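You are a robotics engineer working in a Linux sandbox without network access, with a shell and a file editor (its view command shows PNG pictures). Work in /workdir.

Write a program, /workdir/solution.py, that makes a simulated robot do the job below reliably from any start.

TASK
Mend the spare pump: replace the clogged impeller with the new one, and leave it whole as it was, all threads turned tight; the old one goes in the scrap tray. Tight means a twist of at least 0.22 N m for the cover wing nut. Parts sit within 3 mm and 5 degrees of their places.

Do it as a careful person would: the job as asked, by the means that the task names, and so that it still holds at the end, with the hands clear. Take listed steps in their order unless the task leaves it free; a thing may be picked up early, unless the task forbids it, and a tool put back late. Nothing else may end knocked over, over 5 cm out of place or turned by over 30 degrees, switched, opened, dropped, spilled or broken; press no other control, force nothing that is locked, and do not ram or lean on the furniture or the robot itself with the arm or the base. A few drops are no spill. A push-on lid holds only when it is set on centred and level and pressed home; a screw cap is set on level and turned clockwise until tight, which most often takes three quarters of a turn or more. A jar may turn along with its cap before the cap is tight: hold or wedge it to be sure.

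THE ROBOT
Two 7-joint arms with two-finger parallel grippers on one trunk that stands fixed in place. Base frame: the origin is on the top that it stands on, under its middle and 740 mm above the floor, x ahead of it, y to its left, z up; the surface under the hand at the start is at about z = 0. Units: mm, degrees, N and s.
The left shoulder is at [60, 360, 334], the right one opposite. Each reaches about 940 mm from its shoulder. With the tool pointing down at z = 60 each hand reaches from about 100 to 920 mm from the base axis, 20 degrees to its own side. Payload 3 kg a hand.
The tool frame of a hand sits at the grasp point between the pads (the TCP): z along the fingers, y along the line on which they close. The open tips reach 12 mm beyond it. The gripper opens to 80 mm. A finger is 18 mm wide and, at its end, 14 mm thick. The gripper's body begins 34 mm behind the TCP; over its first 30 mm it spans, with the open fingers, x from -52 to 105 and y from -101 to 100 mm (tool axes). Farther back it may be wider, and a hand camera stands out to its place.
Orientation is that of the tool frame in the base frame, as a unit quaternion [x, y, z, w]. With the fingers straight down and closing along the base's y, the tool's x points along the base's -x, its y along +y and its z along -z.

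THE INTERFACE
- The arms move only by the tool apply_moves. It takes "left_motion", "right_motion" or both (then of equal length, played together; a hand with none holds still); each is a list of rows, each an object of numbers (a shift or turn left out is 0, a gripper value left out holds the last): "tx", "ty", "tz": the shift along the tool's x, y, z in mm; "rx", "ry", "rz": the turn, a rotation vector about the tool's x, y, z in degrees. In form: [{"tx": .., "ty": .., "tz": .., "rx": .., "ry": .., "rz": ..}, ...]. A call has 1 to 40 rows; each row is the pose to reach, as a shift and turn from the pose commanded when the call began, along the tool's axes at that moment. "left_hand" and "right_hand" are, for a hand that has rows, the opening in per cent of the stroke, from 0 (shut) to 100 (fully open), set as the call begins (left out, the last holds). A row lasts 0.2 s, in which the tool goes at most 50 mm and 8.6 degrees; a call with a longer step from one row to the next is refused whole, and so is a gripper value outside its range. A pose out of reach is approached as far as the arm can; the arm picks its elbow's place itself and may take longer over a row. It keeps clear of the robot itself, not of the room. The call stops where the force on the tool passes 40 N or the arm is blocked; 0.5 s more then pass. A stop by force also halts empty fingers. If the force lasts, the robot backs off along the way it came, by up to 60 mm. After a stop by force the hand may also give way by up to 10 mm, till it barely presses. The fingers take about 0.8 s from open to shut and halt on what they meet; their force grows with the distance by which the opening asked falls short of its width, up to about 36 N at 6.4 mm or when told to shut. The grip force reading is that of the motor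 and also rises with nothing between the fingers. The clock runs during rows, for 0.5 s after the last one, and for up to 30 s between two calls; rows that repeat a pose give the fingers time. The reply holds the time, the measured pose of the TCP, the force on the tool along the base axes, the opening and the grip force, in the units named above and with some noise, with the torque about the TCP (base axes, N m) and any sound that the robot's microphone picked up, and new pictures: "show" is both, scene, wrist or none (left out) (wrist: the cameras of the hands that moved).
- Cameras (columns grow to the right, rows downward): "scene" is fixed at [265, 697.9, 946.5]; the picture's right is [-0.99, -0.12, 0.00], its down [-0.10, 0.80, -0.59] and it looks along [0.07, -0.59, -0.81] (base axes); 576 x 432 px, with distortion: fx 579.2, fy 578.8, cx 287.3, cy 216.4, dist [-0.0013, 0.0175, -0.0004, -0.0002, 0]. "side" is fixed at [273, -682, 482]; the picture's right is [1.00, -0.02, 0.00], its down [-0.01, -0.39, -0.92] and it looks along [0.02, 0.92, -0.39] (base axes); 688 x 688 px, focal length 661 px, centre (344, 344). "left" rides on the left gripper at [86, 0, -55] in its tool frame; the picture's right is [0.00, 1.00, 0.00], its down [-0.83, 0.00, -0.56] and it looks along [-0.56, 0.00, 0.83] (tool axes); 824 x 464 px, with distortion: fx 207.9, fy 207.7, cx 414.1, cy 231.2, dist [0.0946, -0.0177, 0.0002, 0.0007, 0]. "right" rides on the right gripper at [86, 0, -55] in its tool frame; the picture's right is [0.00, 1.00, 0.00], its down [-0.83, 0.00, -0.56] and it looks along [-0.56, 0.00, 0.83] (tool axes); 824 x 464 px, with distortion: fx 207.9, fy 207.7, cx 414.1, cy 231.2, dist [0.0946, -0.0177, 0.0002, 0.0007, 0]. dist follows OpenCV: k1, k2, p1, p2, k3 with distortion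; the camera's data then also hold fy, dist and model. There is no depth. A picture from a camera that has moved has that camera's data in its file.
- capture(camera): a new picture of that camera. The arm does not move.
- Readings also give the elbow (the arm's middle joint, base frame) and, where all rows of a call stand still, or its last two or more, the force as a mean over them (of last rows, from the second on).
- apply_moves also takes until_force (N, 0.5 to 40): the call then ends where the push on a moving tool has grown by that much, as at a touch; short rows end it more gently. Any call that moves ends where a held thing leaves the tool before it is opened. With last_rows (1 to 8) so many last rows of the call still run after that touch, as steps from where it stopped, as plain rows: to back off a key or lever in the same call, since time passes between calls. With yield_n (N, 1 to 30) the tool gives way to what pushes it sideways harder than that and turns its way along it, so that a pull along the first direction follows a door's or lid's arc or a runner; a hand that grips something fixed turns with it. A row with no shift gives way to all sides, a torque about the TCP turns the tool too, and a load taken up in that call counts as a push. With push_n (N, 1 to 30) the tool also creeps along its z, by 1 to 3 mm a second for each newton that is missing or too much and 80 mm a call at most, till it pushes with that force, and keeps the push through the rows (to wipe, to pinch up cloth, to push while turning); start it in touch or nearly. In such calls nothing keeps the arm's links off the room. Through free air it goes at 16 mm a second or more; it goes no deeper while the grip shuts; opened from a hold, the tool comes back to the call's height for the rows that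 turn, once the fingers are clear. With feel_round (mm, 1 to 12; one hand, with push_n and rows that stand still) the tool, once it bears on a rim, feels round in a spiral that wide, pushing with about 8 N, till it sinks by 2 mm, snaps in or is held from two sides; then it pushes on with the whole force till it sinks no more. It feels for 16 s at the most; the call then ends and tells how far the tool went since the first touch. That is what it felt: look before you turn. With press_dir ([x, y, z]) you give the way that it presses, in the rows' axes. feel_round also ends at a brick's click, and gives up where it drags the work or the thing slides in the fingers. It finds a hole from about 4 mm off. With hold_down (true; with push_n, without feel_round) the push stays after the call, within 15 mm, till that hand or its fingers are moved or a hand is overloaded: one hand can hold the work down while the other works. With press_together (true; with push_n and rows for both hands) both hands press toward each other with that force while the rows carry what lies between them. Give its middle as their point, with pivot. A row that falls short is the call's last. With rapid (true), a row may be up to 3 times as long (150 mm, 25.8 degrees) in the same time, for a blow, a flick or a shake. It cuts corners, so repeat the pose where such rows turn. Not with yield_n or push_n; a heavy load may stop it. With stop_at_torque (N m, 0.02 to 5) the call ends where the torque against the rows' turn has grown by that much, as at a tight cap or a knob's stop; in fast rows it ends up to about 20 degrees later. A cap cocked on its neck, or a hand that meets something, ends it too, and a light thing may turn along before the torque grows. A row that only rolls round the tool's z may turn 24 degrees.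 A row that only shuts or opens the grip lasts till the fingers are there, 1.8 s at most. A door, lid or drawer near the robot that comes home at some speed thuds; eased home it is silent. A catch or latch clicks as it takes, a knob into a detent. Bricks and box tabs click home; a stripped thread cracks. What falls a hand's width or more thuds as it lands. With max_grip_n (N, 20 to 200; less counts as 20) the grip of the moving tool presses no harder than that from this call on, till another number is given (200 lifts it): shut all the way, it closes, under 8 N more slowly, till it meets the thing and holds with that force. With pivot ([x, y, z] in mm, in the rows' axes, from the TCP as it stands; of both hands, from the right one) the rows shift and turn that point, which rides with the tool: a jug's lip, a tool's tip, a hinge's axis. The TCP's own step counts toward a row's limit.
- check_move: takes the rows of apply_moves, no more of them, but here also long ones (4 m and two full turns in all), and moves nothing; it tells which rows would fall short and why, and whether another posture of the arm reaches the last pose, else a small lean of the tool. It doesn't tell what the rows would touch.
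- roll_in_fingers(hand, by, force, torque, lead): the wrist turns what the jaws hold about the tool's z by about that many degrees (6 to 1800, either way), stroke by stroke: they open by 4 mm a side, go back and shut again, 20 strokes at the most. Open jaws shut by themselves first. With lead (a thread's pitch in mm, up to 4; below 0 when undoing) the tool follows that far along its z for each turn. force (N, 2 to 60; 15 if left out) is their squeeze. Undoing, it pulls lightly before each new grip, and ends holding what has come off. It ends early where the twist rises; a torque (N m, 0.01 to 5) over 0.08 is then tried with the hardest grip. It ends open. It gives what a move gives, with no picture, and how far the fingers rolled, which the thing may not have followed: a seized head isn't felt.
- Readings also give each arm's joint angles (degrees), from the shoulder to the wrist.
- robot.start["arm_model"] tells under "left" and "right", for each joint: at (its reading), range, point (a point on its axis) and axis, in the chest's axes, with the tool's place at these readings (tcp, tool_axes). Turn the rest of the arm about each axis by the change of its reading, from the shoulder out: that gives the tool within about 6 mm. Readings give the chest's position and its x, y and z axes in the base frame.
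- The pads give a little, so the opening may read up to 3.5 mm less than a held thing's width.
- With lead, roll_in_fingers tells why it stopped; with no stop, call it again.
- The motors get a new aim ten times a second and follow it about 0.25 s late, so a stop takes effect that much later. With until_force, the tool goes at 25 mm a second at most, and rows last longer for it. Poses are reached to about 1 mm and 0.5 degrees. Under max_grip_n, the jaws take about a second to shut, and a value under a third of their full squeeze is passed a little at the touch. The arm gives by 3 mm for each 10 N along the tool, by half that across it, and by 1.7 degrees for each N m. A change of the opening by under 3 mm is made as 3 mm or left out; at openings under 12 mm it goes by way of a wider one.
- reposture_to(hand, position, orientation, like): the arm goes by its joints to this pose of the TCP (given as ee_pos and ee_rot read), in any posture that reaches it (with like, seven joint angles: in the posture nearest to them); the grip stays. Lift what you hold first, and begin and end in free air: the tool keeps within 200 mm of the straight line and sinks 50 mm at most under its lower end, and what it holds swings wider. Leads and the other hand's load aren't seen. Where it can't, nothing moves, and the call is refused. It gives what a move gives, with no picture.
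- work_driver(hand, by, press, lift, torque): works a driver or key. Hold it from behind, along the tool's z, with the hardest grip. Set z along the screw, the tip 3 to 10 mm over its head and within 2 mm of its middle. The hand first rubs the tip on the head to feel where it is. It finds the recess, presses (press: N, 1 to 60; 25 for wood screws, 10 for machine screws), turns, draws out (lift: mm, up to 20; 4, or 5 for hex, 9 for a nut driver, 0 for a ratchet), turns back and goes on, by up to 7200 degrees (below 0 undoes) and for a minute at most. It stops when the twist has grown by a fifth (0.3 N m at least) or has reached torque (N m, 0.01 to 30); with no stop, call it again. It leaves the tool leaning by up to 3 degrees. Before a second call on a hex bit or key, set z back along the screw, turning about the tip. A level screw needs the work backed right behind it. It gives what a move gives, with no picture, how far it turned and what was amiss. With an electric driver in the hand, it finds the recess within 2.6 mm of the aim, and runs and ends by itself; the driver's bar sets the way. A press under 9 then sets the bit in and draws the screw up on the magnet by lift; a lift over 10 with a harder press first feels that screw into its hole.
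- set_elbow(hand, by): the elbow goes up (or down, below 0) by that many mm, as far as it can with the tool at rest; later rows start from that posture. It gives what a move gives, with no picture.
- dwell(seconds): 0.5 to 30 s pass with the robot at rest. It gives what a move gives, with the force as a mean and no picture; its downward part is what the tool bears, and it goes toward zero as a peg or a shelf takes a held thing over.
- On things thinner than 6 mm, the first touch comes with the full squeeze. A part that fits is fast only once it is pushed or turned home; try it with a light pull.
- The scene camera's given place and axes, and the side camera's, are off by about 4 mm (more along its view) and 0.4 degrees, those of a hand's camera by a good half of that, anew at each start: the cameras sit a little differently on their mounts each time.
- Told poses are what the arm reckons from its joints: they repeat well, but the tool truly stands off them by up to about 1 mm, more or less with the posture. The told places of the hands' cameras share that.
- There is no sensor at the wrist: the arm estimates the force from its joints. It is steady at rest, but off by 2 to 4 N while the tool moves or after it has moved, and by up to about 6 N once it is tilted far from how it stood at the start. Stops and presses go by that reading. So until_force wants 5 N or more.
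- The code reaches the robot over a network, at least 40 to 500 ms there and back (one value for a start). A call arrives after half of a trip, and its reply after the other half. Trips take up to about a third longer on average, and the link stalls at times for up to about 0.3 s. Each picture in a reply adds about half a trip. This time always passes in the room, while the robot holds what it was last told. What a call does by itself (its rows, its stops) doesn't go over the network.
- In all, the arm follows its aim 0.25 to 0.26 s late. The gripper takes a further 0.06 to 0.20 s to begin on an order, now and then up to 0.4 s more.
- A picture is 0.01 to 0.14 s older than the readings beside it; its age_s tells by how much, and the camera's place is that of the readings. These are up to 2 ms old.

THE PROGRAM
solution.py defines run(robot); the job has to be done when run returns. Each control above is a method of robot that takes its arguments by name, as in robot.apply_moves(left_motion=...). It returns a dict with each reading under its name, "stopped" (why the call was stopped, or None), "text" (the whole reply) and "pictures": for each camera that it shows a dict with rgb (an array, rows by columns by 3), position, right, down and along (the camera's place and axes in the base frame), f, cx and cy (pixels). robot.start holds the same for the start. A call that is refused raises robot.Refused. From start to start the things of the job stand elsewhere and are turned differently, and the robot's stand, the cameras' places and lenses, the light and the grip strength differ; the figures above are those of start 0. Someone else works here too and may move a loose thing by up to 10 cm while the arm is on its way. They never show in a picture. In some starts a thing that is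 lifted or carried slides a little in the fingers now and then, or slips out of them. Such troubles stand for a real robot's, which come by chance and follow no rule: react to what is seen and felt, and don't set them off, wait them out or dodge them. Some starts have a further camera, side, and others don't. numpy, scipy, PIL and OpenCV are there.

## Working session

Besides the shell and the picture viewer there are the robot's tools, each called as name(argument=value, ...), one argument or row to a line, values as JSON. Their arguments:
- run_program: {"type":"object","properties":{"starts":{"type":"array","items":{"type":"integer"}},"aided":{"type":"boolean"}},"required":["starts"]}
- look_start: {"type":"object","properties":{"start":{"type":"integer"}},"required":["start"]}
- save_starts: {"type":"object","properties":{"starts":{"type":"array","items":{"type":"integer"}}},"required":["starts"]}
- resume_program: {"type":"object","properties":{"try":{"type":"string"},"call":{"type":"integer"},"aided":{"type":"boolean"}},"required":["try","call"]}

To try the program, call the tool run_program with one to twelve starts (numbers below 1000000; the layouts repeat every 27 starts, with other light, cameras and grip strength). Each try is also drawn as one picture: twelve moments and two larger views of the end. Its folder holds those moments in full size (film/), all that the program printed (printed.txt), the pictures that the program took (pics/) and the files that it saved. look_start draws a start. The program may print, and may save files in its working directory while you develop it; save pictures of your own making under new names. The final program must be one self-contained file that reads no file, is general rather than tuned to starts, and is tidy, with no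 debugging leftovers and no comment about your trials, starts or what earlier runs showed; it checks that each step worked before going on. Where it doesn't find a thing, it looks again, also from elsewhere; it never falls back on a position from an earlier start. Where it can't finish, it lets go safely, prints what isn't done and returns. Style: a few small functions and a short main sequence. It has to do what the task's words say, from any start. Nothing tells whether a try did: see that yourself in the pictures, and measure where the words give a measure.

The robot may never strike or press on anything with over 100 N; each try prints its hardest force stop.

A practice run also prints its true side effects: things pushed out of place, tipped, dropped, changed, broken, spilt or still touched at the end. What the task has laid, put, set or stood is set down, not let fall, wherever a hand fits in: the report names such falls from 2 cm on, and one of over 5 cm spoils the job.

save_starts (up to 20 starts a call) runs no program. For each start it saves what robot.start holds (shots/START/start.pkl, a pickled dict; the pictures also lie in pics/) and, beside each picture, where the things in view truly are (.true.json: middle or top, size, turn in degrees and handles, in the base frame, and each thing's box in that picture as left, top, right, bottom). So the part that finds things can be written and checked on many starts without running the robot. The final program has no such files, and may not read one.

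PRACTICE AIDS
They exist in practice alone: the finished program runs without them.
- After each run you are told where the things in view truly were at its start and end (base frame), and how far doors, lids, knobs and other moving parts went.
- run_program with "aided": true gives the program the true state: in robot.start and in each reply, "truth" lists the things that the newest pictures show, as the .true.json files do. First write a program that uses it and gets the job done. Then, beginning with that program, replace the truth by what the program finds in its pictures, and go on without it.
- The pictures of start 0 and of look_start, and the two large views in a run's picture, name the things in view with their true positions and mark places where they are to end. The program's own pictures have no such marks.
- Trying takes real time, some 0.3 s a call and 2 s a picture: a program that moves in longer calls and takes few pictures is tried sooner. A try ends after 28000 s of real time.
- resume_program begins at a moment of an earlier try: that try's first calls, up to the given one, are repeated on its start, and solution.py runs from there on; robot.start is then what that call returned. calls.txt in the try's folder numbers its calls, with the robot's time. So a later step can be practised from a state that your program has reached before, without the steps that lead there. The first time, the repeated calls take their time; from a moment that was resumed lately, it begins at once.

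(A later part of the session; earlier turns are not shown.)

```bash
cd /workdir && cat src/d_job.py
```

```text
# ---------------------------------------------------------------- finding parts

GOOD = 0.6  # the share of a part's edges that a picture has to show
ON_A_TOP, ON_A_PIN = (20, 20, 0.1, 0, 0, 20), (0.3, 0.3, 3, 0, 0, 20)  # the slack that fits are given
IN_FINGERS, SLID = (5, 0.3, 0.1, 0, 0, 10), (5, 0.3, 5, 0.3, 10, 10)
LOOKOUTS = [(300, -150, 1), (420, 0, 0), (300, 200, 1), (350, 300, 0), (350, -250, 0), (300, 100, 2)]


class Bench:
    """The working arm, and what it knows of the things before it."""

    def __init__(self, robot):
        self.arms = [Arm(robot, side) for side in ('left', 'right')]
        self.arm, self.room, self.overviews = self.arms[1], Room(), []
        self.pump = Part('pump', CLOSED_PUMP, 'teal', 56, 90, 180)
        self.tray = Part('scrap tray', TRAY, 'red', 70, 12, 180)
        self.cover = Part('cover', cover_shape(0), 'teal', 56, 14, 180, 42.5, 38, 64, (0, 0, 80))
        self.cap = Part('shaft cap', [Tube(10.4, 0, 15.6)], 'red', 11, 10, 0, 13.2, 20.5, 40, (0, 0, 96.5))
        self.old, self.new = (Part(name, IMPELLER, colour, 36, 6, 60, 29.5, 21, 38, (0, 0, 66))
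                              for name, colour in (('clogged impeller', 'mud'), ('new impeller', 'brass')))
        self.nuts = [Part('wing nut', NUT, 'black', 12, 10, 180, 13.5, 16, 28, (0, y, 94)) for y in (68, -68)]
        self.parts = [self.pump, self.tray, self.cover, self.cap, self.old, self.new, *self.nuts]
        self.held, self.grasp, self.phase, self.snags = None, None, 0, []

    def others(self, part):
        """The things that may hide a part or stand in its way."""
        twins = {self.pump, self.cover} if self.cover.host is self.pump else set()
        return [p for p in self.parts if p.host and p is not part and {p, part} != twins]

    def room_for(self, part):
        return self.room.distances(self.others(part), part)

    def settle(self, part, host):
        """Notes what a part now rests on."""
        part.host = host
        self.pump.shape = CLOSED_PUMP if self.cover.host is self.pump else OPEN_PUMP

    def shift(self, host, pos, axes):
        """Notes a new pose of a part, and of all that rides on it."""
        for part in self.parts:
            if part.host is host:
                part.pos, part.axes = pos + axes @ host.local(part.pos), axes @ host.axes.T @ part.axes
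        host.pos, host.axes = pos, axes

    def snagged(self, pos, axes):
        """How often the hand has run into trouble at much the same pose before."""
        return sum(np.linalg.norm((hand.pos - pos)[:2]) < 20 and np.trace(hand.axes.T @ axes) > 2.6
                   for hand in self.snags)

    @property
    def high(self):
        """The height at which the hand and what hangs from it clear everything."""
        return HIGH + (self.held.grip if self.held else 0)

    def safe_height(self, start, end):
        return LOW if self.room.is_low(start, end) else self.high

    def travel(self, pos, axes, gap=None):
        """Takes the hand to a pose by way of a height that clears all between."""
        arm, here = self.arm, self.arm.hand
        if np.linalg.norm((pos - here.pos)[:2]) > 25 or np.linalg.norm(arm.angles(axes) - arm.angles(here.axes)) > 20:
            height = self.safe_height(here.pos, pos)
            if here.pos[2] < height - 10:
                arm.go(arm.over(here.pos, height))
            if pos[2] < height - 10:
                arm.go(arm.over(pos, height), axes, gap=gap)
        arm.go(pos, axes, gap=gap)

    def look(self):
        """Takes a picture, and brings the held part's pose or the map of the room up to date."""
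        view = self.arm.look()
        if self.held:
            self.shift(self.held, view.hand.world(self.grasp.pos), view.hand.axes @ self.grasp.axes)
        elif view.hand.pos[2] > LOW - 10:
            self.room.carve(view)
        return view

    def refit(self, part, view, slack=ON_A_TOP, trials=(), least=GOOD):
        """Fits a part where it is thought to be, or from the best of some trial poses; the score, or 0 if poor."""
        setting = [view], slack, self.others(part), view.hand.axes if part is self.held else np.eye(3)
        best = max(trials, key=lambda trial: fit(trial, *setting, (4, 2, 1.2)), default=part)
        best = Thing(part.shape, best.pos, best.axes)
        score = fit(best, *setting)
        if score < least:
            return 0
        if part is self.cap and slack is ON_A_TOP:
            best = by_its_hole(best, view, part)
        turned = best.yaw - part.yaw
        self.shift(part, best.pos, best.axes @ turn(fold(turned, 0, part.period or 360) - turned))
        return score

    def turned(self, part, places):
        """Trial poses of an upright part at these places."""
        yaws = np.arange(0, part.period or 1, 9)
        return [Thing(part.shape, place, turn(part.yaw + yaw)) for place in places for yaw in yaws]

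    def toppled(self, part, places):
        """Trial poses of the cap on its side, or of a nut in any way that it can lie, at these places."""
        rests = [(90, 0)] if part is self.cap else [(90, -19), (90, 19), (119, 0), (180, 0)]
        lying = [Thing(part.shape, axes=spin([tilt, 0, 0]) @ turn(roll)) for tilt, roll in rests]
        feet = [np.r_[thing.world(up(part.level))[:2], thing.outline()[:, 2].min()] for thing in lying]
        return [Thing(part.shape, place - turn(yaw) @ foot, turn(yaw) @ thing.axes)
                for place in places for thing, foot in zip(lying, feet) for yaw in range(0, 360, 15)]

    def search(self, part, view, trials, least=GOOD):
        """Fits a part on the bench from rough trial poses, and from where it was; the score, or 0 if poor."""
        for trial in trials:
            slide(trial, view, self.others(part), 6 + part.radius / 4)
        trials = trials + [Thing(part.shape, part.pos, part.axes)] * bool(part.host)
        return self.refit(part, view, ON_A_TOP, trials, least) if trials else 0

    def guesses(self, part, views):
        """Places where the views suggest the part, leaving out those of its like and those behind the pump."""
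        like = [p for p in self.others(part) if p.colour == part.colour and p.host is not part]
        places = [place for place in blobs(views, part)
                  if all(np.linalg.norm((place - p.pos)[:2]) > p.radius for p in like)]
        return [place for place in places if self.pump not in self.others(part) or not all(
            self.pump.holds(np.linspace(place + up(15), view.eye, 100)).any() for view in views)]

    def in_tray(self, place):
        return bool(self.tray.host) & (np.abs(self.tray.local(place)[..., :2]) < [70, 55]).all(-1)

    def recognise(self, part, view, places):
        """Tells whether the view shows the part on the bench at one of these places, and notes its pose."""
        if part is self.tray:
            for pos, yaw, sides in (footprint(view, 'red', place, 26) for place in places):
                if np.abs(sides - [150, 120]).max() < 14:
                    part.pos, part.axes = pos, turn(yaw)
                    return True
            return False
        if part.host and self.refit(part, view, least=0.75):
            return True
        places = [place + up(4 * self.in_tray(place)) for place in places]
        score = self.search(part, view, self.turned(part, places))
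        if score < 0.85 and part in (self.cap, *self.nuts):
            score += self.search(part, view, self.toppled(part, places), max(score + 0.08, 0.72))
        return score > 0

    def inspect(self, part, place):
        """Looks for the part from above a place; tells whether it is found."""
        place = np.r_[place[:2], 0]
        spots = place - np.outer((0, 80, -80, 160, -160), self.arm.outward(place))
        spots[:, 0] = np.clip(spots[:, 0], 200, 590)
        poses = [(spot + up(z), turn(self.arm.inward)) for spot in spots for z in (LOW + part.level, self.high)
                 if z >= HIGH or not self.held and self.room.is_low(spot, spot)]
        pose = next(filter(self.arm.reaches, poses), None)
        if pose:
            self.travel(*pose)
            view = self.look()
            if self.recognise(part, view, [p for p in self.guesses(part, [view]) if np.linalg.norm(p - place) < 170]):
                part.host = 'bench'
                return True
        return False

    def locate(self, part, views=()):
        """Finds a part that stands on the bench: where it was last seen, or else by looking round."""
        found, views, tried = part.host and self.inspect(part, part.pos), list(views), []
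        lookouts = [(np.array([x, y * self.arm.inward / 90, 400]), turn(k * self.arm.inward)) for x, y, k in LOOKOUTS]
        while not found:
            fresh = [p for p in (self.guesses(part, views) if views else [])
                     if all(np.linalg.norm(p - t) > 60 for t in tried)][:1]
            if fresh and len(tried) < len(views):
                tried += fresh
                found = self.inspect(part, fresh[0])
            elif not lookouts:
                part.host = None
                raise Trouble(f'the {part.name} is nowhere to be seen')
            elif self.arm.reaches(lookout := lookouts.pop(0)):
                self.travel(*lookout)
                views.append(self.look())

    def watch_pump(self, place, axes, gap=None):
        """Brings the hand to a place in the pump's frame, and makes sure of the pump from there."""
        self.travel(self.pump.world(place), axes, gap)
        view = self.look()
        before = self.pump.pos
        if not self.recognise(self.pump, view, [before]):
            self.locate(self.pump)
            raise Trouble("the pump can't be made out from here")
        if np.linalg.norm(self.pump.pos - before) > 10:
            raise Trouble('the pump is not where it was')
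        return view

    def on_pin(self, part, view):
        """Tells whether the view shows the part on its pin, and notes its pose."""
        trials = self.turned(part, [self.pump.world(part.seat + up(z)) for z in (1, 6)])
        self.settle(part, self.pump if self.refit(part, view, ON_A_PIN, trials) else None)
        return part.host is self.pump

    def height_on_pump(self, part, axes=None):
        """Looks at a part on its pin, and tells how high it sits over its seat."""
        axes = turn(self.arm.inward) if axes is None else axes
        if not self.on_pin(part, self.watch_pump(part.seat + up(part.grip + 42), axes, part.snug)):
            raise Trouble(f'the {part.name} is not to be seen on the pump')
        return part.pos[2] - part.seat[2]

    def seek(self, part):
        """Finds a part that has got lost: near where it was last, back on its pin, or else by looking round."""
        if not self.inspect(part, part.pos):
            self.travel(self.pump.world(part.seat + up(part.grip + 50)), turn(self.arm.inward), part.snug)
            if not self.on_pin(part, self.look()):
                self.locate(part)


def choose_arm(bench):
    """Looks over the bench with both hands, keeps the arm that faces the pump and swings the other away."""
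    for arm in bench.arms:
        arm.go(np.r_[arm.hand.pos[:2], 400])
    for arm in sorted(bench.arms, key=lambda a: a.hand.pos[1] * a.inward, reverse=True):
        arm.go(*arm.home)
    bench.overviews = [arm.look() for arm in bench.arms]
    for view in bench.overviews:
        bench.room.carve(view)
    places = bench.guesses(bench.pump, bench.overviews)
    bench.arm, idle = bench.arms if places and places[0][1] < 0 else bench.arms[::-1]
    idle.stow()


def measure_pump(bench):
    """Finds the pump, and learns from views of it from several sides how the camera sits on the hand."""
    arm, pump, views = bench.arm, bench.pump, []
    arm.camera.mount = np.zeros(6)
    bench.locate(pump, bench.overviews)
    for part in (bench.cover, bench.cap, bench.old, *bench.nuts):
        part.host, part.pos, part.axes = pump, pump.world(part.seat), pump.axes @ turn(90 * (part in bench.nuts))
    for height, yaw in ((HIGH, 0), (LOW, -80), (LOW, 0), (LOW, 80)):
        if arm.reaches(pose := (pump.pos + up(height), turn(arm.inward + yaw))):
            arm.go(*pose)
            views.append(bench.look())
    seen = Thing(pump.shape, pump.pos, pump.axes)
    if len(views) < 3 or fit(seen, views, ON_A_TOP, bench.nuts, reaches=(5, 3, 2, 1.2, 1), calibrate=True) < 0.75:
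        raise Trouble("the pump can't be measured")
    bench.shift(pump, seen.pos, seen.axes)
    bench.room.survey(pump)


def find(bench, part):
    bench.locate(part, bench.overviews)


# ---------------------------------------------------------------- handling parts

ATTITUDES = grid(range(0, 360, 15), (0, 12, -12, 22, -22, 32, 42)).reshape(-1, 2)


def first_reached(bench, poses, sweeps=()):
    """The first of these poses of the hand that the arm can go down to, and turn at by the sweeps."""
    arm = bench.arm
    for pos, axes in poses:
        above = arm.over(pos, bench.safe_height(arm.hand.pos, pos))
        if arm.reaches((above, axes), (pos, axes), *[(pos, turn(sweep) @ axes) for sweep in sweeps]):
            return pos, axes
    raise Trouble(f"the {arm.side} arm can't get at the place")


def clearances(bench, part, poses):
    """How far the hand, open round the part, keeps from other things and from the bench at each pose."""
    room = bench.room_for(part)
    points = grid(range(-108, 55, 8), range(-102, 103, 8), (-12, 0, 12, 24, 34, 40, 56, 80, 110)).reshape(-1, 3)
    points = points[Thing(fingers(part.opening) + PALM + BRACKETS).holds(points, 2)]
    if part is bench.held:
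        points = np.vstack([points, Thing(part.shape, bench.grasp.pos, bench.grasp.axes).outline()[::3]])
    hands = (points @ axes.T + pos for pos, axes in poses)
    return np.array([min(room(hand).min(), hand[points[:, 2] > 30, 2].min()) for hand in hands])


def best_pose(bench, part, choices, sweeps=()):
    """Of choices (place, axes, cost) for the hand round a part, the one in reach with most room for least cost."""
    arm, poses = bench.arm, [choice[:2] for choice in choices]
    clear = clearances(bench, part, poses)
    costs = [cost + 0.03 * abs(arm.angles(axes)[2] - arm.inward) + 30 * bench.snagged(pos, axes)
             for pos, axes, cost in choices]
    order = np.argsort(costs - np.interp(clear, (-100, 0, 8, 22), (-800, 0, 12, 20)))
    return first_reached(bench, [poses[k] for k in order[:200]], sweeps)


def close_on(bench, part, axes, slack=ON_A_TOP):
    """Lowers the open hand round the part, looking as it goes, and shuts it."""
    arm, top = bench.arm, part.axes[:, 2]
    bench.travel(part.hold(axes) + up(28), axes, part.opening)
    if not bench.refit(part, bench.look(), slack):
        bench.settle(part, None)
        raise Trouble(f'the {part.name} is not where it was')
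    if part.axes[:, 2] @ top < 0:
        raise Trouble(f'the {part.name} lies the other way round')
    arm.go(part.hold(axes) + up(25), axes, 0.9)
    arm.push(arm.hand.pos[2] - part.hold(axes)[2], 8, 5)
< truncated lines 290-313 >
..., axes in slips]
        score = bench.refit(part, view, SLID, trials, max(score + 0.08, GOOD)) or score
    bench.grasp = Thing([], hand.local(part.pos), hand.axes.T @ part.axes)
    return score > 0


def let_go(bench, host):
    """Opens the fingers round the part where it now rests, and draws them up."""
    part, hand = bench.held, bench.arm.hand
    part.pos, part.axes = hand.world(bench.grasp.pos), turn(Thing([], axes=hand.axes @ bench.grasp.axes).yaw)
    bench.settle(part, host)
    bench.held = None
    bench.arm.grip(part.opening)
    bench.arm.go(bench.arm.hand.pos + up(35))


def righting_lean(held):
    """The lean of the hand that brings a part, held with these axes, nearest to upright on the bench."""
    return np.clip(np.degrees(np.arctan2(-held[0, 2], held[2, 2])), -22, 42)


def pick_up(bench, part):
    """Takes a part from the bench, with the hand turned as it will need to be on the pump.

    A fallen part is taken with the hand leaning so that leaning the other way will stand it up.
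    """
    bench.locate(part)
    nut, choices = part in bench.nuts, []
    for yaw, lean in ATTITUDES:
        axes = attitude(part.yaw + yaw + (0 if nut else bench.arm.inward - bench.pump.yaw), lean)
        skew = abs(fold(yaw, 0, 360 if part in (bench.cover, bench.cap) else part.period))
        held = axes.T @ part.axes
        tilt = Thing([], axes=attitude(0, righting_lean(held)) @ held).tilt
        if abs(held[1, 2]) < 0.14:
            choices.append((part.hold(axes), axes, 0.2 * skew + abs(lean) + 25 * (nut and skew > 16) + 3 * tilt))
    close_on(bench, part, best_pose(bench, part, choices)[1])
    part.host = 'hand'


def set_down(bench, pos, axes):
    """Stands the held part on the top below a pose of the hand."""
    part, arm = bench.held, bench.arm
    bench.travel(pos + up(45), axes)
    seen = check_grasp(bench, bench.look())
    floor = 4 * bench.in_tray(part.pos)
    touch = arm.hand.pos[2] - part.outline()[:, 2].min() + floor + 6 * (part is bench.cover)
    arm.go(np.r_[pos[:2], touch + (8 if seen else 25)], axes)
    for _ in range(4):
        height = arm.hand.pos[2]
        if arm.push(14) and (arm.hand.pos[2] < touch + 1.5 or arm.hand.pos[2] > height - 1):
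            break
    if seen and arm.hand.pos[2] > touch + 6:
        raise Trouble(f'something lies where the {part.name} is to be set down')
    let_go(bench, 'bench')
    part.pos[2] = floor
    if not bench.refit(part, bench.look()):
        bench.locate(part)


def lay_aside(bench):
    """Sets the held part upright on a free spot near the pump, with elbow room round it."""
    part, arm, grasp, room = bench.held, bench.arm, bench.grasp, bench.room_for(bench.held)
    spots = grid(range(200, 600, 20), range(-500, 501, 20), [0]).reshape(-1, 3)
    reach = np.abs(np.linalg.norm(spots - arm.shoulder, axis=1) - 530)
    free = (room(spots) > part.radius + 25) & (reach < 190) & ~bench.in_tray(spots)
    free &= np.linalg.norm(spots - arm.shoulder * [1, -1, 1], axis=1) > 270
    cost = 0.03 * np.linalg.norm(spots - bench.pump.pos, axis=1) - 0.25 * np.minimum(room(spots + up(135)), 130)
    cost += 0.2 * np.maximum(reach - 140, 0) + 8 * ~bench.room.is_low(bench.pump.pos + 0 * spots, spots)
    cost += 10 * (np.linalg.norm((spots - part.pos)[:, :2], axis=1) < 60)
    turns = [attitude(arm.inward + yaw, righting_lean(grasp.axes)) for yaw in (0, -30, 30, -60, 60)]
    spots[:, 2] = -min(Thing(part.shape, axes=turns[0] @ grasp.axes).outline()[:, 2].min(), 0)
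    choices = [(spot - axes @ grasp.pos, axes, price) for spot, price in zip(spots[free], cost[free]) for axes in turns]
    set_down(bench, *best_pose(bench, part, choices, (-20, 20)))


def take_off(bench, part):
    """Grips a part on the pump and draws it straight off its pin."""
    arm = bench.arm
    bench.height_on_pump(part)
    if part is bench.old:
        bench.phase = part.yaw - bench.pump.yaw
    close_on(bench, part, turn(arm.inward), ON_A_PIN)
    clear = arm.hand.pos[2] + 108 - part.pos[2]
    for _ in range(3):
        if not arm.push(arm.hand.pos[2] - clear, 40 if part is bench.cap else 20, 3):
            return bench.settle(part, 'hand')
    raise Trouble(f"the {part.name} doesn't come off")


def fetch(bench, part):
    """Gets a part into the hand from wherever it is."""
    if part.host is None:
        bench.seek(part)
    if part.host is bench.pump:
        (unscrew if part in bench.nuts else take_off)(bench, part)
    elif part is not bench.held:
        pick_up(bench, part)


def put_on(bench, part, yaw, depth):
    """Lowers the part over its pin, turned by a yaw on the pump, till its foot is at the depth."""
    arm, pump = bench.arm, bench.pump
    place = np.r_[part.seat[:2], 101 if part is bench.cover else 105]
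    view = bench.watch_pump(place + up(26 - bench.grasp.pos[2]), turn(pump.yaw + yaw - bench.grasp.yaw))
    if not (check_grasp(bench, view) and held_straight(bench)):
        lay_aside(bench)
        raise Trouble(f'the {part.name} has slid in the fingers')
    axes = turn(pump.yaw + yaw) @ bench.grasp.axes.T
    arm.go(pump.world(place + up(3)) - axes @ bench.grasp.pos, axes, 0.5)
    arm.push(place[2] - depth + 7)
    if arm.hand.world(bench.grasp.pos)[2] > depth + 1.6:
        arm.play([np.zeros(6)] * 3, push_n=10, feel_round=4)
    if arm.hand.world(bench.grasp.pos)[2] > depth + 2.6:
        raise Trouble(f"the {part.name} doesn't go on")


def fetch_straight(bench, part):
    """Gets a part into the hand in line with the fingers, setting it down between if need be."""
    for _ in range(3):
        fetch(bench, part)
        if held_straight(bench):
            return
        lay_aside(bench)
    raise Trouble(f"the {part.name} can't be taken straight")


def regroup(bench):
    """Gets clear after a trouble, and takes note of a part that has left the fingers."""
    arm, part = bench.arm, bench.held
    arm.axes = arm.hand.axes
    bench.snags.append(arm.hand)
    if part:
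        arm.grip(0)
    if part and part.host != 'hand':
        let_go(bench, part.host)
    elif part and arm.read('finger_gap') < 2:
        part.pos, bench.held = bench.snags.pop().pos * [1, 1, 0], None
        bench.settle(part, None)
    elif part and arm.hand.pos[2] < LOW - 30 and arm.push(-25, 15, 3):
        let_go(bench, bench.pump)
    arm.go(np.r_[arm.hand.pos[:2], max(arm.hand.pos[2], LOW)], within=30)
    arm.unwind()


# ---------------------------------------------------------------- wing nuts

PITCH, THREAD = 1.25, 7.0  # a nut's rise in one turn, and in all till it comes free
TIGHT = 0.7  # N m, well over the twist asked for, as the arm can only estimate it


def view_nut(bench, nut):
    """Measures the height and the turn of a nut on its stud, with the hand turned so that it can circle it."""
    ring = [bench.pump.world(nut.seat + up(25)) + 30 * turn(a)[:, 0] for a in range(0, 360, 60)]
    turns = [turn(bench.arm.inward * k) for k in (1, 1.2, 1.35, 0.8, 0.65, 1.5)]
    return bench.height_on_pump(nut, next((a for a in turns if bench.arm.reaches(*[(p, a) for p in ring])), None))


def crank(bench, nut, angle):
    """Spins the nut by stirring its wings round with the shut fingers; tells whether it met resistance."""
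    arm, way = bench.arm, np.sign(angle)
    axes, centre = turn(arm.hand.yaw), bench.pump.world(nut.seat)

    def at(push):
        """The pose at which a corner of the fingers bears on the middle of a wing that is turned so far."""
        wing = nut.yaw + way * (push - 8)
        corner = np.sign(turn(wing - 50 * way)[:, 0] @ axes) * [9, 15, 0]
        rise = max(nut.pos[2] - centre[2] + way * push / 360 * PITCH, 0)
        return centre + 13.5 * turn(wing)[:, 0] + axes @ corner + up(rise + 24), axes

    arm.go(at(-28)[0] + up(28), axes, 0.9, gap=0)
    if arm.push(28, 8, 5) and arm.hand.pos[2] > at(-28)[0][2] + 3:
        raise Trouble("the fingers don't get in beside a wing nut")
    pushes = np.linspace(0, abs(angle), int(abs(angle) / 27) + 2)
    for lot in np.array_split(pushes, len(pushes) // 40 + 1):
        stopped = arm.play(arm.rows([at(push) for push in lot]), until_force=12)
        if stopped:
            break
    last = min(lot, key=lambda push: np.linalg.norm(at(push)[0] - arm.hand.pos))
    arm.go(np.r_[at(last - 28)[0][:2], arm.hand.pos[2]])
    arm.go(arm.hand.pos + up(28))
    return bool(stopped)


def grip_nut(bench, nut, sweep):
    """Shuts the hand on the nut's hub, turned so that the wrist can go on by the sweep."""
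    near = bench.arm.inward - sweep / 2
    yaws = [fold(nut.yaw, near, 180) + half + skew for skew in (0, 8, -8, 16, -16) for half in (0, 180, -180)]
    poses = [(nut.pos + up(nut.grip), turn(yaw)) for yaw in yaws if abs(yaw - near) < 130]
    close_on(bench, nut, first_reached(bench, poses, [sweep])[1], ON_A_PIN)


def unscrew(bench, nut):
    """Loosens a nut, spins it to the end of its thread and lifts it off."""
    arm, stuck = bench.arm, True
    for _ in range(8):
        height = view_nut(bench, nut)
        if stuck and height < 1.2:
            grip_nut(bench, nut, 75)
            stuck = arm.roll(75, 0.2)
            let_go(bench, bench.pump)
        elif stuck or height < THREAD - 0.6:
            angle = max((THREAD + 0.6 - height) / PITCH * 360, 180)
            stuck = crank(bench, nut, fold(arm.inward * 1.4 - nut.yaw, angle, 180))
        else:
            grip_nut(bench, nut, 0)
            stuck = arm.push(-8, 7)
            if not stuck:
                return bench.settle(nut, 'hand')
            let_go(bench, bench.pump)
    raise Trouble("a wing nut doesn't come off")


def start_thread(bench, nut):
    """Sets a nut on its stud and turns it till a light pull shows that the thread has taken."""
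    arm, place = bench.arm, bench.pump.world(nut.seat + up(20))
    fetch_straight(bench, nut)
    yaws = [arm.inward + 85 + k for k in (0, 15, -15, 30, -30, -45, -60, -90)]
    axes = first_reached(bench, [(place, turn(yaw)) for yaw in yaws], [-85])[1]
    put_on(bench, nut, Thing([], axes=axes @ bench.grasp.axes).yaw - bench.pump.yaw, nut.seat[2] + THREAD)
    arm.roll(0, -1)
    arm.roll(-85, -0.3, about=bench.grasp.pos)
    if not arm.push(-6, 6):
        raise Trouble("a wing nut doesn't take its thread")
    let_go(bench, bench.pump)


def screw_on(bench, nut):
    """Starts a nut on its stud and spins it down to the cover."""
    if nut.host is not bench.pump or view_nut(bench, nut) > THREAD + 2:
        start_thread(bench, nut)
    stopped = False
    for _ in range(5):
        height = view_nut(bench, nut)
        if stopped and height < 1.2:
            return
        stopped = crank(bench, nut, -(max(height, 0) / PITCH + 1.5) * 360)
    fetch(bench, nut)
    raise Trouble("a wing nut doesn't run down to the cover")


def tighten(bench, nut):
    """Grips a nut and turns it in small steps till the twist has risen well past that of a tight one."""
    arm = bench.arm
    view_nut(bench, nut)
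    grip_nut(bench, nut, -85)
    arm.roll(0, rest=3)
    aim, idle, twists = arm.hand.yaw, arm.read('moment')[2], [0.0]
    while len(twists) < 18 and np.mean(twists[-2:]) < TIGHT and not arm.roll(-5, rest=2):
        aim -= 5
        twists.append((fold(arm.hand.yaw - aim, 0, 360) / 1.7 + arm.read('moment')[2] - idle) / 2)
    arm.roll(4)
    let_go(bench, bench.pump)
    if np.mean(twists[-2:]) < TIGHT:
        screw_on(bench, nut)
        raise Trouble("a wing nut isn't tight yet")


# ---------------------------------------------------------------- the job

def remove(bench, part):
    """Takes a part off the pump and stands it on the bench."""
    if part.host != 'bench':
        fetch(bench, part)
        lay_aside(bench)


def scrap(bench, old):
    """Stands the clogged impeller in the tray, and makes sure that it is there."""
    tray = bench.tray
    bench.locate(tray)
    if old.host != 'bench' or not bench.in_tray(old.pos):
        fetch(bench, old)
        near_end = -np.sign(bench.arm.outward(tray.pos) @ tray.axes) * [22, 10, 0]
        choices = [(tray.world(k * near_end + up(4)) - axes @ bench.grasp.pos, axes, abs(lean) + k)
                   for k in (0, 1) for yaw, lean in ATTITUDES for axes in [attitude(yaw, lean)]]
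        set_down(bench, *best_pose(bench, old, choices))
        bench.locate(tray)
    if not bench.in_tray(old.pos):
        raise Trouble('the clogged impeller is not in the tray')


def mount(bench, part):
    """Sets the new impeller or the cover on the pump, turned as it was, and looks whether it sits."""
    fetch_straight(bench, part)
    straight = bench.arm.inward + bench.grasp.yaw - bench.pump.yaw
    yaw = fold(bench.phase if part is bench.new else 0, straight, part.period)
    put_on(bench, part, yaw, part.seat[2])
    let_go(bench, bench.pump)
    if bench.height_on_pump(part) > 2 or abs(fold(part.yaw - bench.pump.yaw - yaw, 0, part.period)) > 4:
        raise Trouble(f"the {part.name} doesn't sit right")


def press_on(bench, cap):
    """Sets the cap on the shaft, and presses it with the shut fingers till it snaps in."""
    arm = bench.arm
    fetch_straight(bench, cap)
    straight, arm.heard = arm.inward + bench.grasp.yaw - bench.pump.yaw, ''
    put_on(bench, cap, straight - np.clip(fold(straight, 0, 360), -60, 60), cap.seat[2] + 1)
    let_go(bench, bench.pump)
    if bench.height_on_pump(cap) > 3.5:
        raise Trouble("the shaft cap doesn't sit right")
    arm.go(bench.pump.world(cap.seat + up(34)), within=0.9, gap=0)
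    for force, step in ((20, 1), (30, 1), (38, 1), (38, 3)):
        if not arm.snapped():
            arm.push(30, force, step)
    arm.go(arm.hand.pos + up(25))
    if bench.height_on_pump(cap) > 2 or not arm.snapped():
        raise Trouble("the shaft cap doesn't snap on")


def attempt(bench, step, *parts):
    """Tries a step till it works, each time from where things then stand; tells whether it did."""
    for count in range(8):
        try:
            if count:
                regroup(bench)
            step(bench, *parts)
            return True
        except (Trouble, bench.arm.robot.Refused) as trouble:
            print(f'Trouble: {trouble}')
    return False


def withdraw(bench):
    """Sets down what the hand still holds, and lifts it clear."""
    regroup(bench)
    if bench.held:
        lay_aside(bench)
    bench.arm.go(np.r_[bench.arm.hand.pos[:2], HIGH], within=100)


def run(robot):
    bench = Bench(robot)
    steps = [(choose_arm,), (measure_pump,), (find, bench.tray), (find, bench.new),
             *[(remove, part) for part in (*bench.nuts, bench.cover, bench.cap)],
             (scrap, bench.old), (mount, bench.new), (press_on, bench.cap), (mount, bench.cover),
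             *[(step, nut) for step in (screw_on, tighten) for nut in bench.nuts]]
    while steps and attempt(bench, *steps[0]):
        steps.pop(0)
    attempt(bench, withdraw)
    for step, *parts in steps:
        print('Not done:', step.__name__.replace('_', ' '), *[part.name for part in parts])
```

```bash
cd /workdir && sed -n 286,318p src/d_job.py; cat src/c_arm.py src/b_parts.py
```

```text
    if part.axes[:, 2] @ top < 0:
        raise Trouble(f'the {part.name} lies the other way round')
    arm.go(part.hold(axes) + up(25), axes, 0.9)
    arm.push(arm.hand.pos[2] - part.hold(axes)[2], 8, 5)
    if arm.hand.pos[2] > part.hold(axes)[2] + 2 or not bench.refit(part, bench.look(), slack):
        raise Trouble(f"the fingers don't get round the {part.name}")
    arm.go(part.hold(axes), axes, 0.6)
    arm.grip(0)
    bench.held, bench.grasp = part, Thing([], arm.hand.local(part.pos), arm.hand.axes.T @ part.axes)
    if arm.read('finger_gap') < part.width - 2.5 or part.host is bench.pump and not held_straight(bench):
        raise Trouble(f"the {part.name} isn't gripped well")


def held_straight(bench):
    """Whether the fingers hold the part by its hub, and in line with them."""
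    return bench.grasp.tilt < 4 and abs(bench.arm.read('finger_gap') - bench.held.width) < 2.5


def check_grasp(bench, view):
    """Measures how the held part sits in the fingers, where it may have slid; tells whether it could."""
    part, hand, grasp = bench.held, view.hand, bench.grasp
    if bench.arm.read('finger_gap') < 2:
        raise Trouble(f'the {part.name} is no longer in the fingers')
    score = bench.refit(part, view, IN_FINGERS)
    if score < 0.82:
        slips = [(hand.world(np.array([x, 0, z])), hand.axes @ attitude(yaw, lean))
                 for x, z, yaw, lean in grid((-5, 0, 5), (-7, 0), range(-24, 25, 8), (-16, 0, 16)).reshape(-1, 4)]
        trials = [Thing(part.shape, pos + axes @ grasp.pos, axes @ grasp.axes) for pos, axes in slips]
        score = bench.refit(part, view, SLID, trials, max(score + 0.08, GOOD)) or score
    bench.grasp = Thing([], hand.local(part.pos), hand.axes.T @ part.axes)
    return score > 0




# ---------------------------------------------------------------- moving

FLIP = np.diag([-1.0, 1.0, -1.0])  # between the hand's upright frame and the tool frame
LOW, HIGH = 180, 300  # heights at which the hand passes over the pump, and over tall things
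STOWED = [-125, 30, 0, 85, 0, 65, 0]  # joint angles of the arm that isn't needed


class Trouble(Exception):
    """A step didn't work."""


class Arm:
    """Moves are reckoned from the measured pose, so that each one makes up for what the last fell short."""

    def __init__(self, robot, side):
        self.robot, self.side, self.state, self.camera = robot, side, robot.start, Camera()
        self.inward = 90 if side == 'right' else -90  # the hand's yaw in the middle of the wrist's range
        self.axes, self.heard = self.hand.axes, ''
        self.shoulder = np.array([60, -360 * np.sign(self.inward), 0])
        self.home = np.array([300, -230 * np.sign(self.inward), 400]), turn(self.inward)

    def read(self, name):
        return np.array(self.state[f'{self.side}_{name}'], float)

    @property
    def hand(self):
        axes = Rotation.from_quat(self.read('ee_rot')).as_matrix() @ FLIP
        return Thing(fingers(self.read('finger_gap')) + PALM, self.read('ee_pos'), axes)

    def outward(self, place):
        """The level direction from the shoulder to a place."""
        way = (place - self.shoulder) * [1, 1, 0]
        return way / np.linalg.norm(way)

    def over(self, place, height):
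        """The point at a height over a place, drawn in toward the shoulder where it would be out of reach."""
        excess = np.linalg.norm((place - self.shoulder)[:2]) - np.interp(height, (LOW, HIGH + 60), (800, 740))
        return np.r_[place[:2], height] - max(excess, 0) * self.outward(place)

    def angles(self, axes):
        """Lean and yaw of an orientation, with the yaw counted as the wrist can turn."""
        lean = np.cross(up(1), axes[:, 2])
        lean *= Thing([], axes=axes).tilt / max(np.linalg.norm(lean), 1e-9)
        return lean + up(fold(Thing([], axes=spin(-lean) @ axes).yaw, self.inward, 360))

    def rows(self, poses):
        """Shifts and turns in the tool's axes that lead through the poses; turns count on past a half circle."""
        hand, rows = self.hand, [np.zeros(6)]
        for pos, axes in poses:
            swing = Rotation.from_matrix(hand.axes.T @ axes).as_rotvec(degrees=True) @ FLIP
            if np.linalg.norm(swing - rows[-1][3:]) > 180:
                swing *= 1 - 360 / np.linalg.norm(swing)
            rows.append(np.r_[hand.local(pos) @ FLIP, swing])
        return rows[1:]

    def path(self, start, end, step=40):
        """Poses along the straight way between two, a row apart."""
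        a, b = (np.r_[pos, self.angles(axes)] for pos, axes in (start, end))
        count = int(max(np.linalg.norm((b - a)[:3]) / step, np.linalg.norm((b - a)[3:]) / 8)) + 1
        return [(p[:3], spin([p[3], p[4], 0]) @ turn(p[5])) for p in np.linspace(a, b, count + 1)[1:]]

    def motion(self, rows):
        return {f'{self.side}_motion': [dict(zip(('tx', 'ty', 'tz', 'rx', 'ry', 'rz'), map(float, r))) for r in rows]}

    def reaches(self, *poses):
        """Whether the arm can go through these poses, one after the other."""
        here = (self.hand.pos, self.hand.axes)
        way = [p for a, b in zip((here, *poses), poses) for p in self.path(a, b, 100)[::-6][::-1]]
        return 'every row' in self.robot.check_move(**self.motion(self.rows(way)))['text']

    def play(self, rows, gap=None, **options):
        """Runs rows in the tool's axes; tells why they were stopped, if they were."""
        if gap is not None:
            options[f'{self.side}_hand'] = float(gap / 0.8)
        self.state = self.robot.apply_moves(**self.motion(rows), **options)
        self.heard += self.state['text'].partition('heard:')[2].partition('\n')[0]
        if 'left the tool' in (self.state['stopped'] or ''):
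            raise Trouble('a part slipped out of the fingers')
        return self.state['stopped']

    def go(self, pos, axes=None, within=4.0, gap=None):
        """Goes straight to a pose through free air; down among the things it feels its way."""
        axes = self.axes = self.axes if axes is None else axes
        start, idle = self.hand, self.read('force')
        guard = {'until_force': 12} if pos[2] < min(start.pos[2], LOW) - 10 else {}
        for step in (40, 40, 10, 40, 10):
            way = self.path((self.hand.pos, self.hand.axes), (pos, axes), step)
            gain = 0.5 if len(way) == 1 and np.linalg.norm(self.hand.pos - pos) < 2 else 1
            if self.play([gain * row for row in self.rows(way[:20] + way[:20][-1:] * (within < 1))], gap, **guard):
                raise Trouble(self.state['stopped'])
            force = self.read('force')[:2]
            if min(np.linalg.norm(force), np.linalg.norm(force - idle[:2])) > 11:
                self.play(self.rows(self.path((self.hand.pos, self.hand.axes), (start.pos, start.axes))[:2]))
                raise Trouble('the hand has met something on its way')
            if len(way) <= 20 and np.linalg.norm(self.hand.pos - pos) < within:
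                return
        if np.linalg.norm(self.hand.pos - pos) > within + 1:
            raise Trouble(f"the {self.side} arm can't reach {np.round(pos)}")

    def push(self, depth, force=6, step=2):
        """Goes down (or up, below 0) till the force has grown by so much; tells whether it did."""
        count = int(min(abs(depth) / step, 39)) + 1
        way = np.r_[up(-depth) @ self.hand.axes @ FLIP, 0, 0, 0]
        return bool(self.play([way * k / count for k in range(1, count + 1)], until_force=force))

    def roll(self, yaw, rise=0.0, rest=0, about=np.zeros(3)):
        """Turns the hand round its own axis, or round one through a point in its frame."""
        count, self.axes = int(abs(yaw) / 15) + 1, self.axes @ turn(yaw)
        shares = np.minimum(np.arange(1, count + rest + 1) / count, 1)
        return self.play([np.r_[(about - turn(k * yaw) @ about + up(k * rise)) @ FLIP, 0, 0, -k * yaw] for k in shares])

    def snapped(self):
        """Whether the last that was heard of a push fit is that it went home."""
        return self.heard.rfind('snap') > self.heard.rfind('pop')

    def grip(self, gap):
        self.play([np.zeros(6)], gap)

    def look(self):
        self.play([np.zeros(6)], show='wrist')
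        return View(self.state['pictures'][self.side], self.camera, self.hand)

    def reposture(self, pos, axes, joints):
        """Goes to a pose by the joints, in the posture nearest to these angles."""
        self.state = self.robot.reposture_to(hand=self.side, position=pos.tolist(), like=list(joints),
                                             orientation=Rotation.from_matrix(axes @ FLIP).as_quat().tolist())
        self.axes = axes

    def unwind(self):
        """Brings the arm back to its first posture if it has wound itself up against its stops."""
        if not self.reaches(self.home):
            self.reposture(*self.home, self.robot.start[f'{self.side}_joint angles'])

    def stow(self):
        """Swings the arm out to its own side, away from the work."""
        model = self.robot.start['arm_model'][self.side]
        pos, axes = np.array(model['tcp'], float), np.array(model['tool_axes']).T
        for angle, at, axis, point in list(zip(STOWED, model['at'], model['axis'], model['point']))[::-1]:
            swing = spin(np.array(axis) * (angle - at))
            pos, axes = swing @ (pos - point) + point, swing @ axes
        self.reposture(pos + self.robot.start['chest position'], axes @ FLIP, STOWED)


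# ---------------------------------------------------------------- the things of the job

def cover_shape(z):
    lugs = [box((-11.9, 11.9), (50, 81.4), (z + 6, z + 14), yaw) for yaw in (0, 180)]
    return [Tube(55.75, z + 6, z + 14), Tube(18.9, z + 14, z + 51, 14.2)] + lugs


CASING = [Tube(55.75, 55, 86, 42.7), Tube(50, 4, 66, sharp=False), box((-73.8, 73.8), (-73.8, 73.8), (0, 7))] + [
    solid for yaw in (0, 180) for solid in (box((-11.1, 11.1), (50, 78.5), (71, 86), yaw),
                                            box((50, 105), (-15, 15), (57, 87), yaw, sharp=False),
                                            box((45, 72), (-24, 24), (15, 50), yaw, sharp=False))]
OPEN_PUMP = CASING + [Tube(4.9, 66, 104.3), Tube(3.9, 86, 104.1, at=(0, 68)), Tube(3.9, 86, 104.1, at=(0, -68))]
CLOSED_PUMP = CASING + cover_shape(80)
WING = [(6.5, 0), (8, 0), (19.1, 13.4), (19.1, 18.3), (17.1, 22), (11, 22), (6.5, 11)]
NUT = [Tube(8.4, 0, 10.7, 4.1), Plate(WING, (-1.9, 1.9)), Plate(WING, (-1.9, 1.9), 180)]
IMPELLER = [Tube(35.9, 0, 3), Tube(10.9, 3, 29.9, 5.3)] + [
    box((10, 34.9), (-5.35, -2.85), (3, 11.6), yaw) for yaw in range(0, 360, 60)]
TRAY = [box((-long, long), (wide - 3, wide), (0, 27.5), yaw + half)
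        for long, wide, yaw in ((74.5, 59.5, 0), (59.5, 74.5, 90)) for half in (0, 180)]


class Part(Thing):
    """A thing to be found: a patch of colour of some radius at some level, alike after a turn by its period.

    It is gripped at a height over its foot, where it has a width, and the snug opening just clears it.
    On the pump its foot lies at its seat. Its host is the pump, 'bench' or 'hand', or None while it is lost.
    """

    def __init__(self, name, shape, colour, radius, level, period, grip=0, width=0, snug=0, seat=(0, 0, 0)):
        super().__init__(shape)
        self.name, self.colour, self.radius, self.level, self.period = name, colour, radius, level, period
        self.grip, self.width, self.snug, self.seat = grip, width, snug, np.array(seat, float)
        self.host = None

    @property
    def opening(self):
        """How wide the fingers open round the part: there is little room on the pump."""
        return self.snug if isinstance(self.host, Part) else max(self.snug, 48)

    def hold(self, axes):
        """Where a hand with these axes has to be to grip the part, standing or fallen."""
        foot = self.pos if self.tilt < 45 else np.r_[self.world(up(11))[:2], self.outline()[:, 2].min() - 1]
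        return foot + up(self.grip - 6 + 8 * abs(axes[2, 0])) + 6 * axes[:, 2]


def by_its_hole(cap, view, before):
    """The cap's ends differ only by the hole in its foot: its pose or the reverse, whichever the view shows."""
    ends = cap, Thing(cap.shape, cap.world(up(cap.shape[0].z1)), cap.axes @ spin([180, 0, 0]))
    near, far = sorted(ends, key=lambda end: end.local(view.eye)[2])
    if near.local(view.eye)[2] > -0.45 * np.linalg.norm(view.eye - near.pos):
        return max(ends, key=lambda end: end.axes[:, 2] @ before.axes[:, 2])
    ring = np.array([turn(angle)[:, 0] for angle in range(0, 360, 30)])
    middle, rim = (sample(view.image, view.project(near.world(r * ring))).mean() for r in (2.5, 7.7))
    return near if middle < 0.8 * rim else far
```

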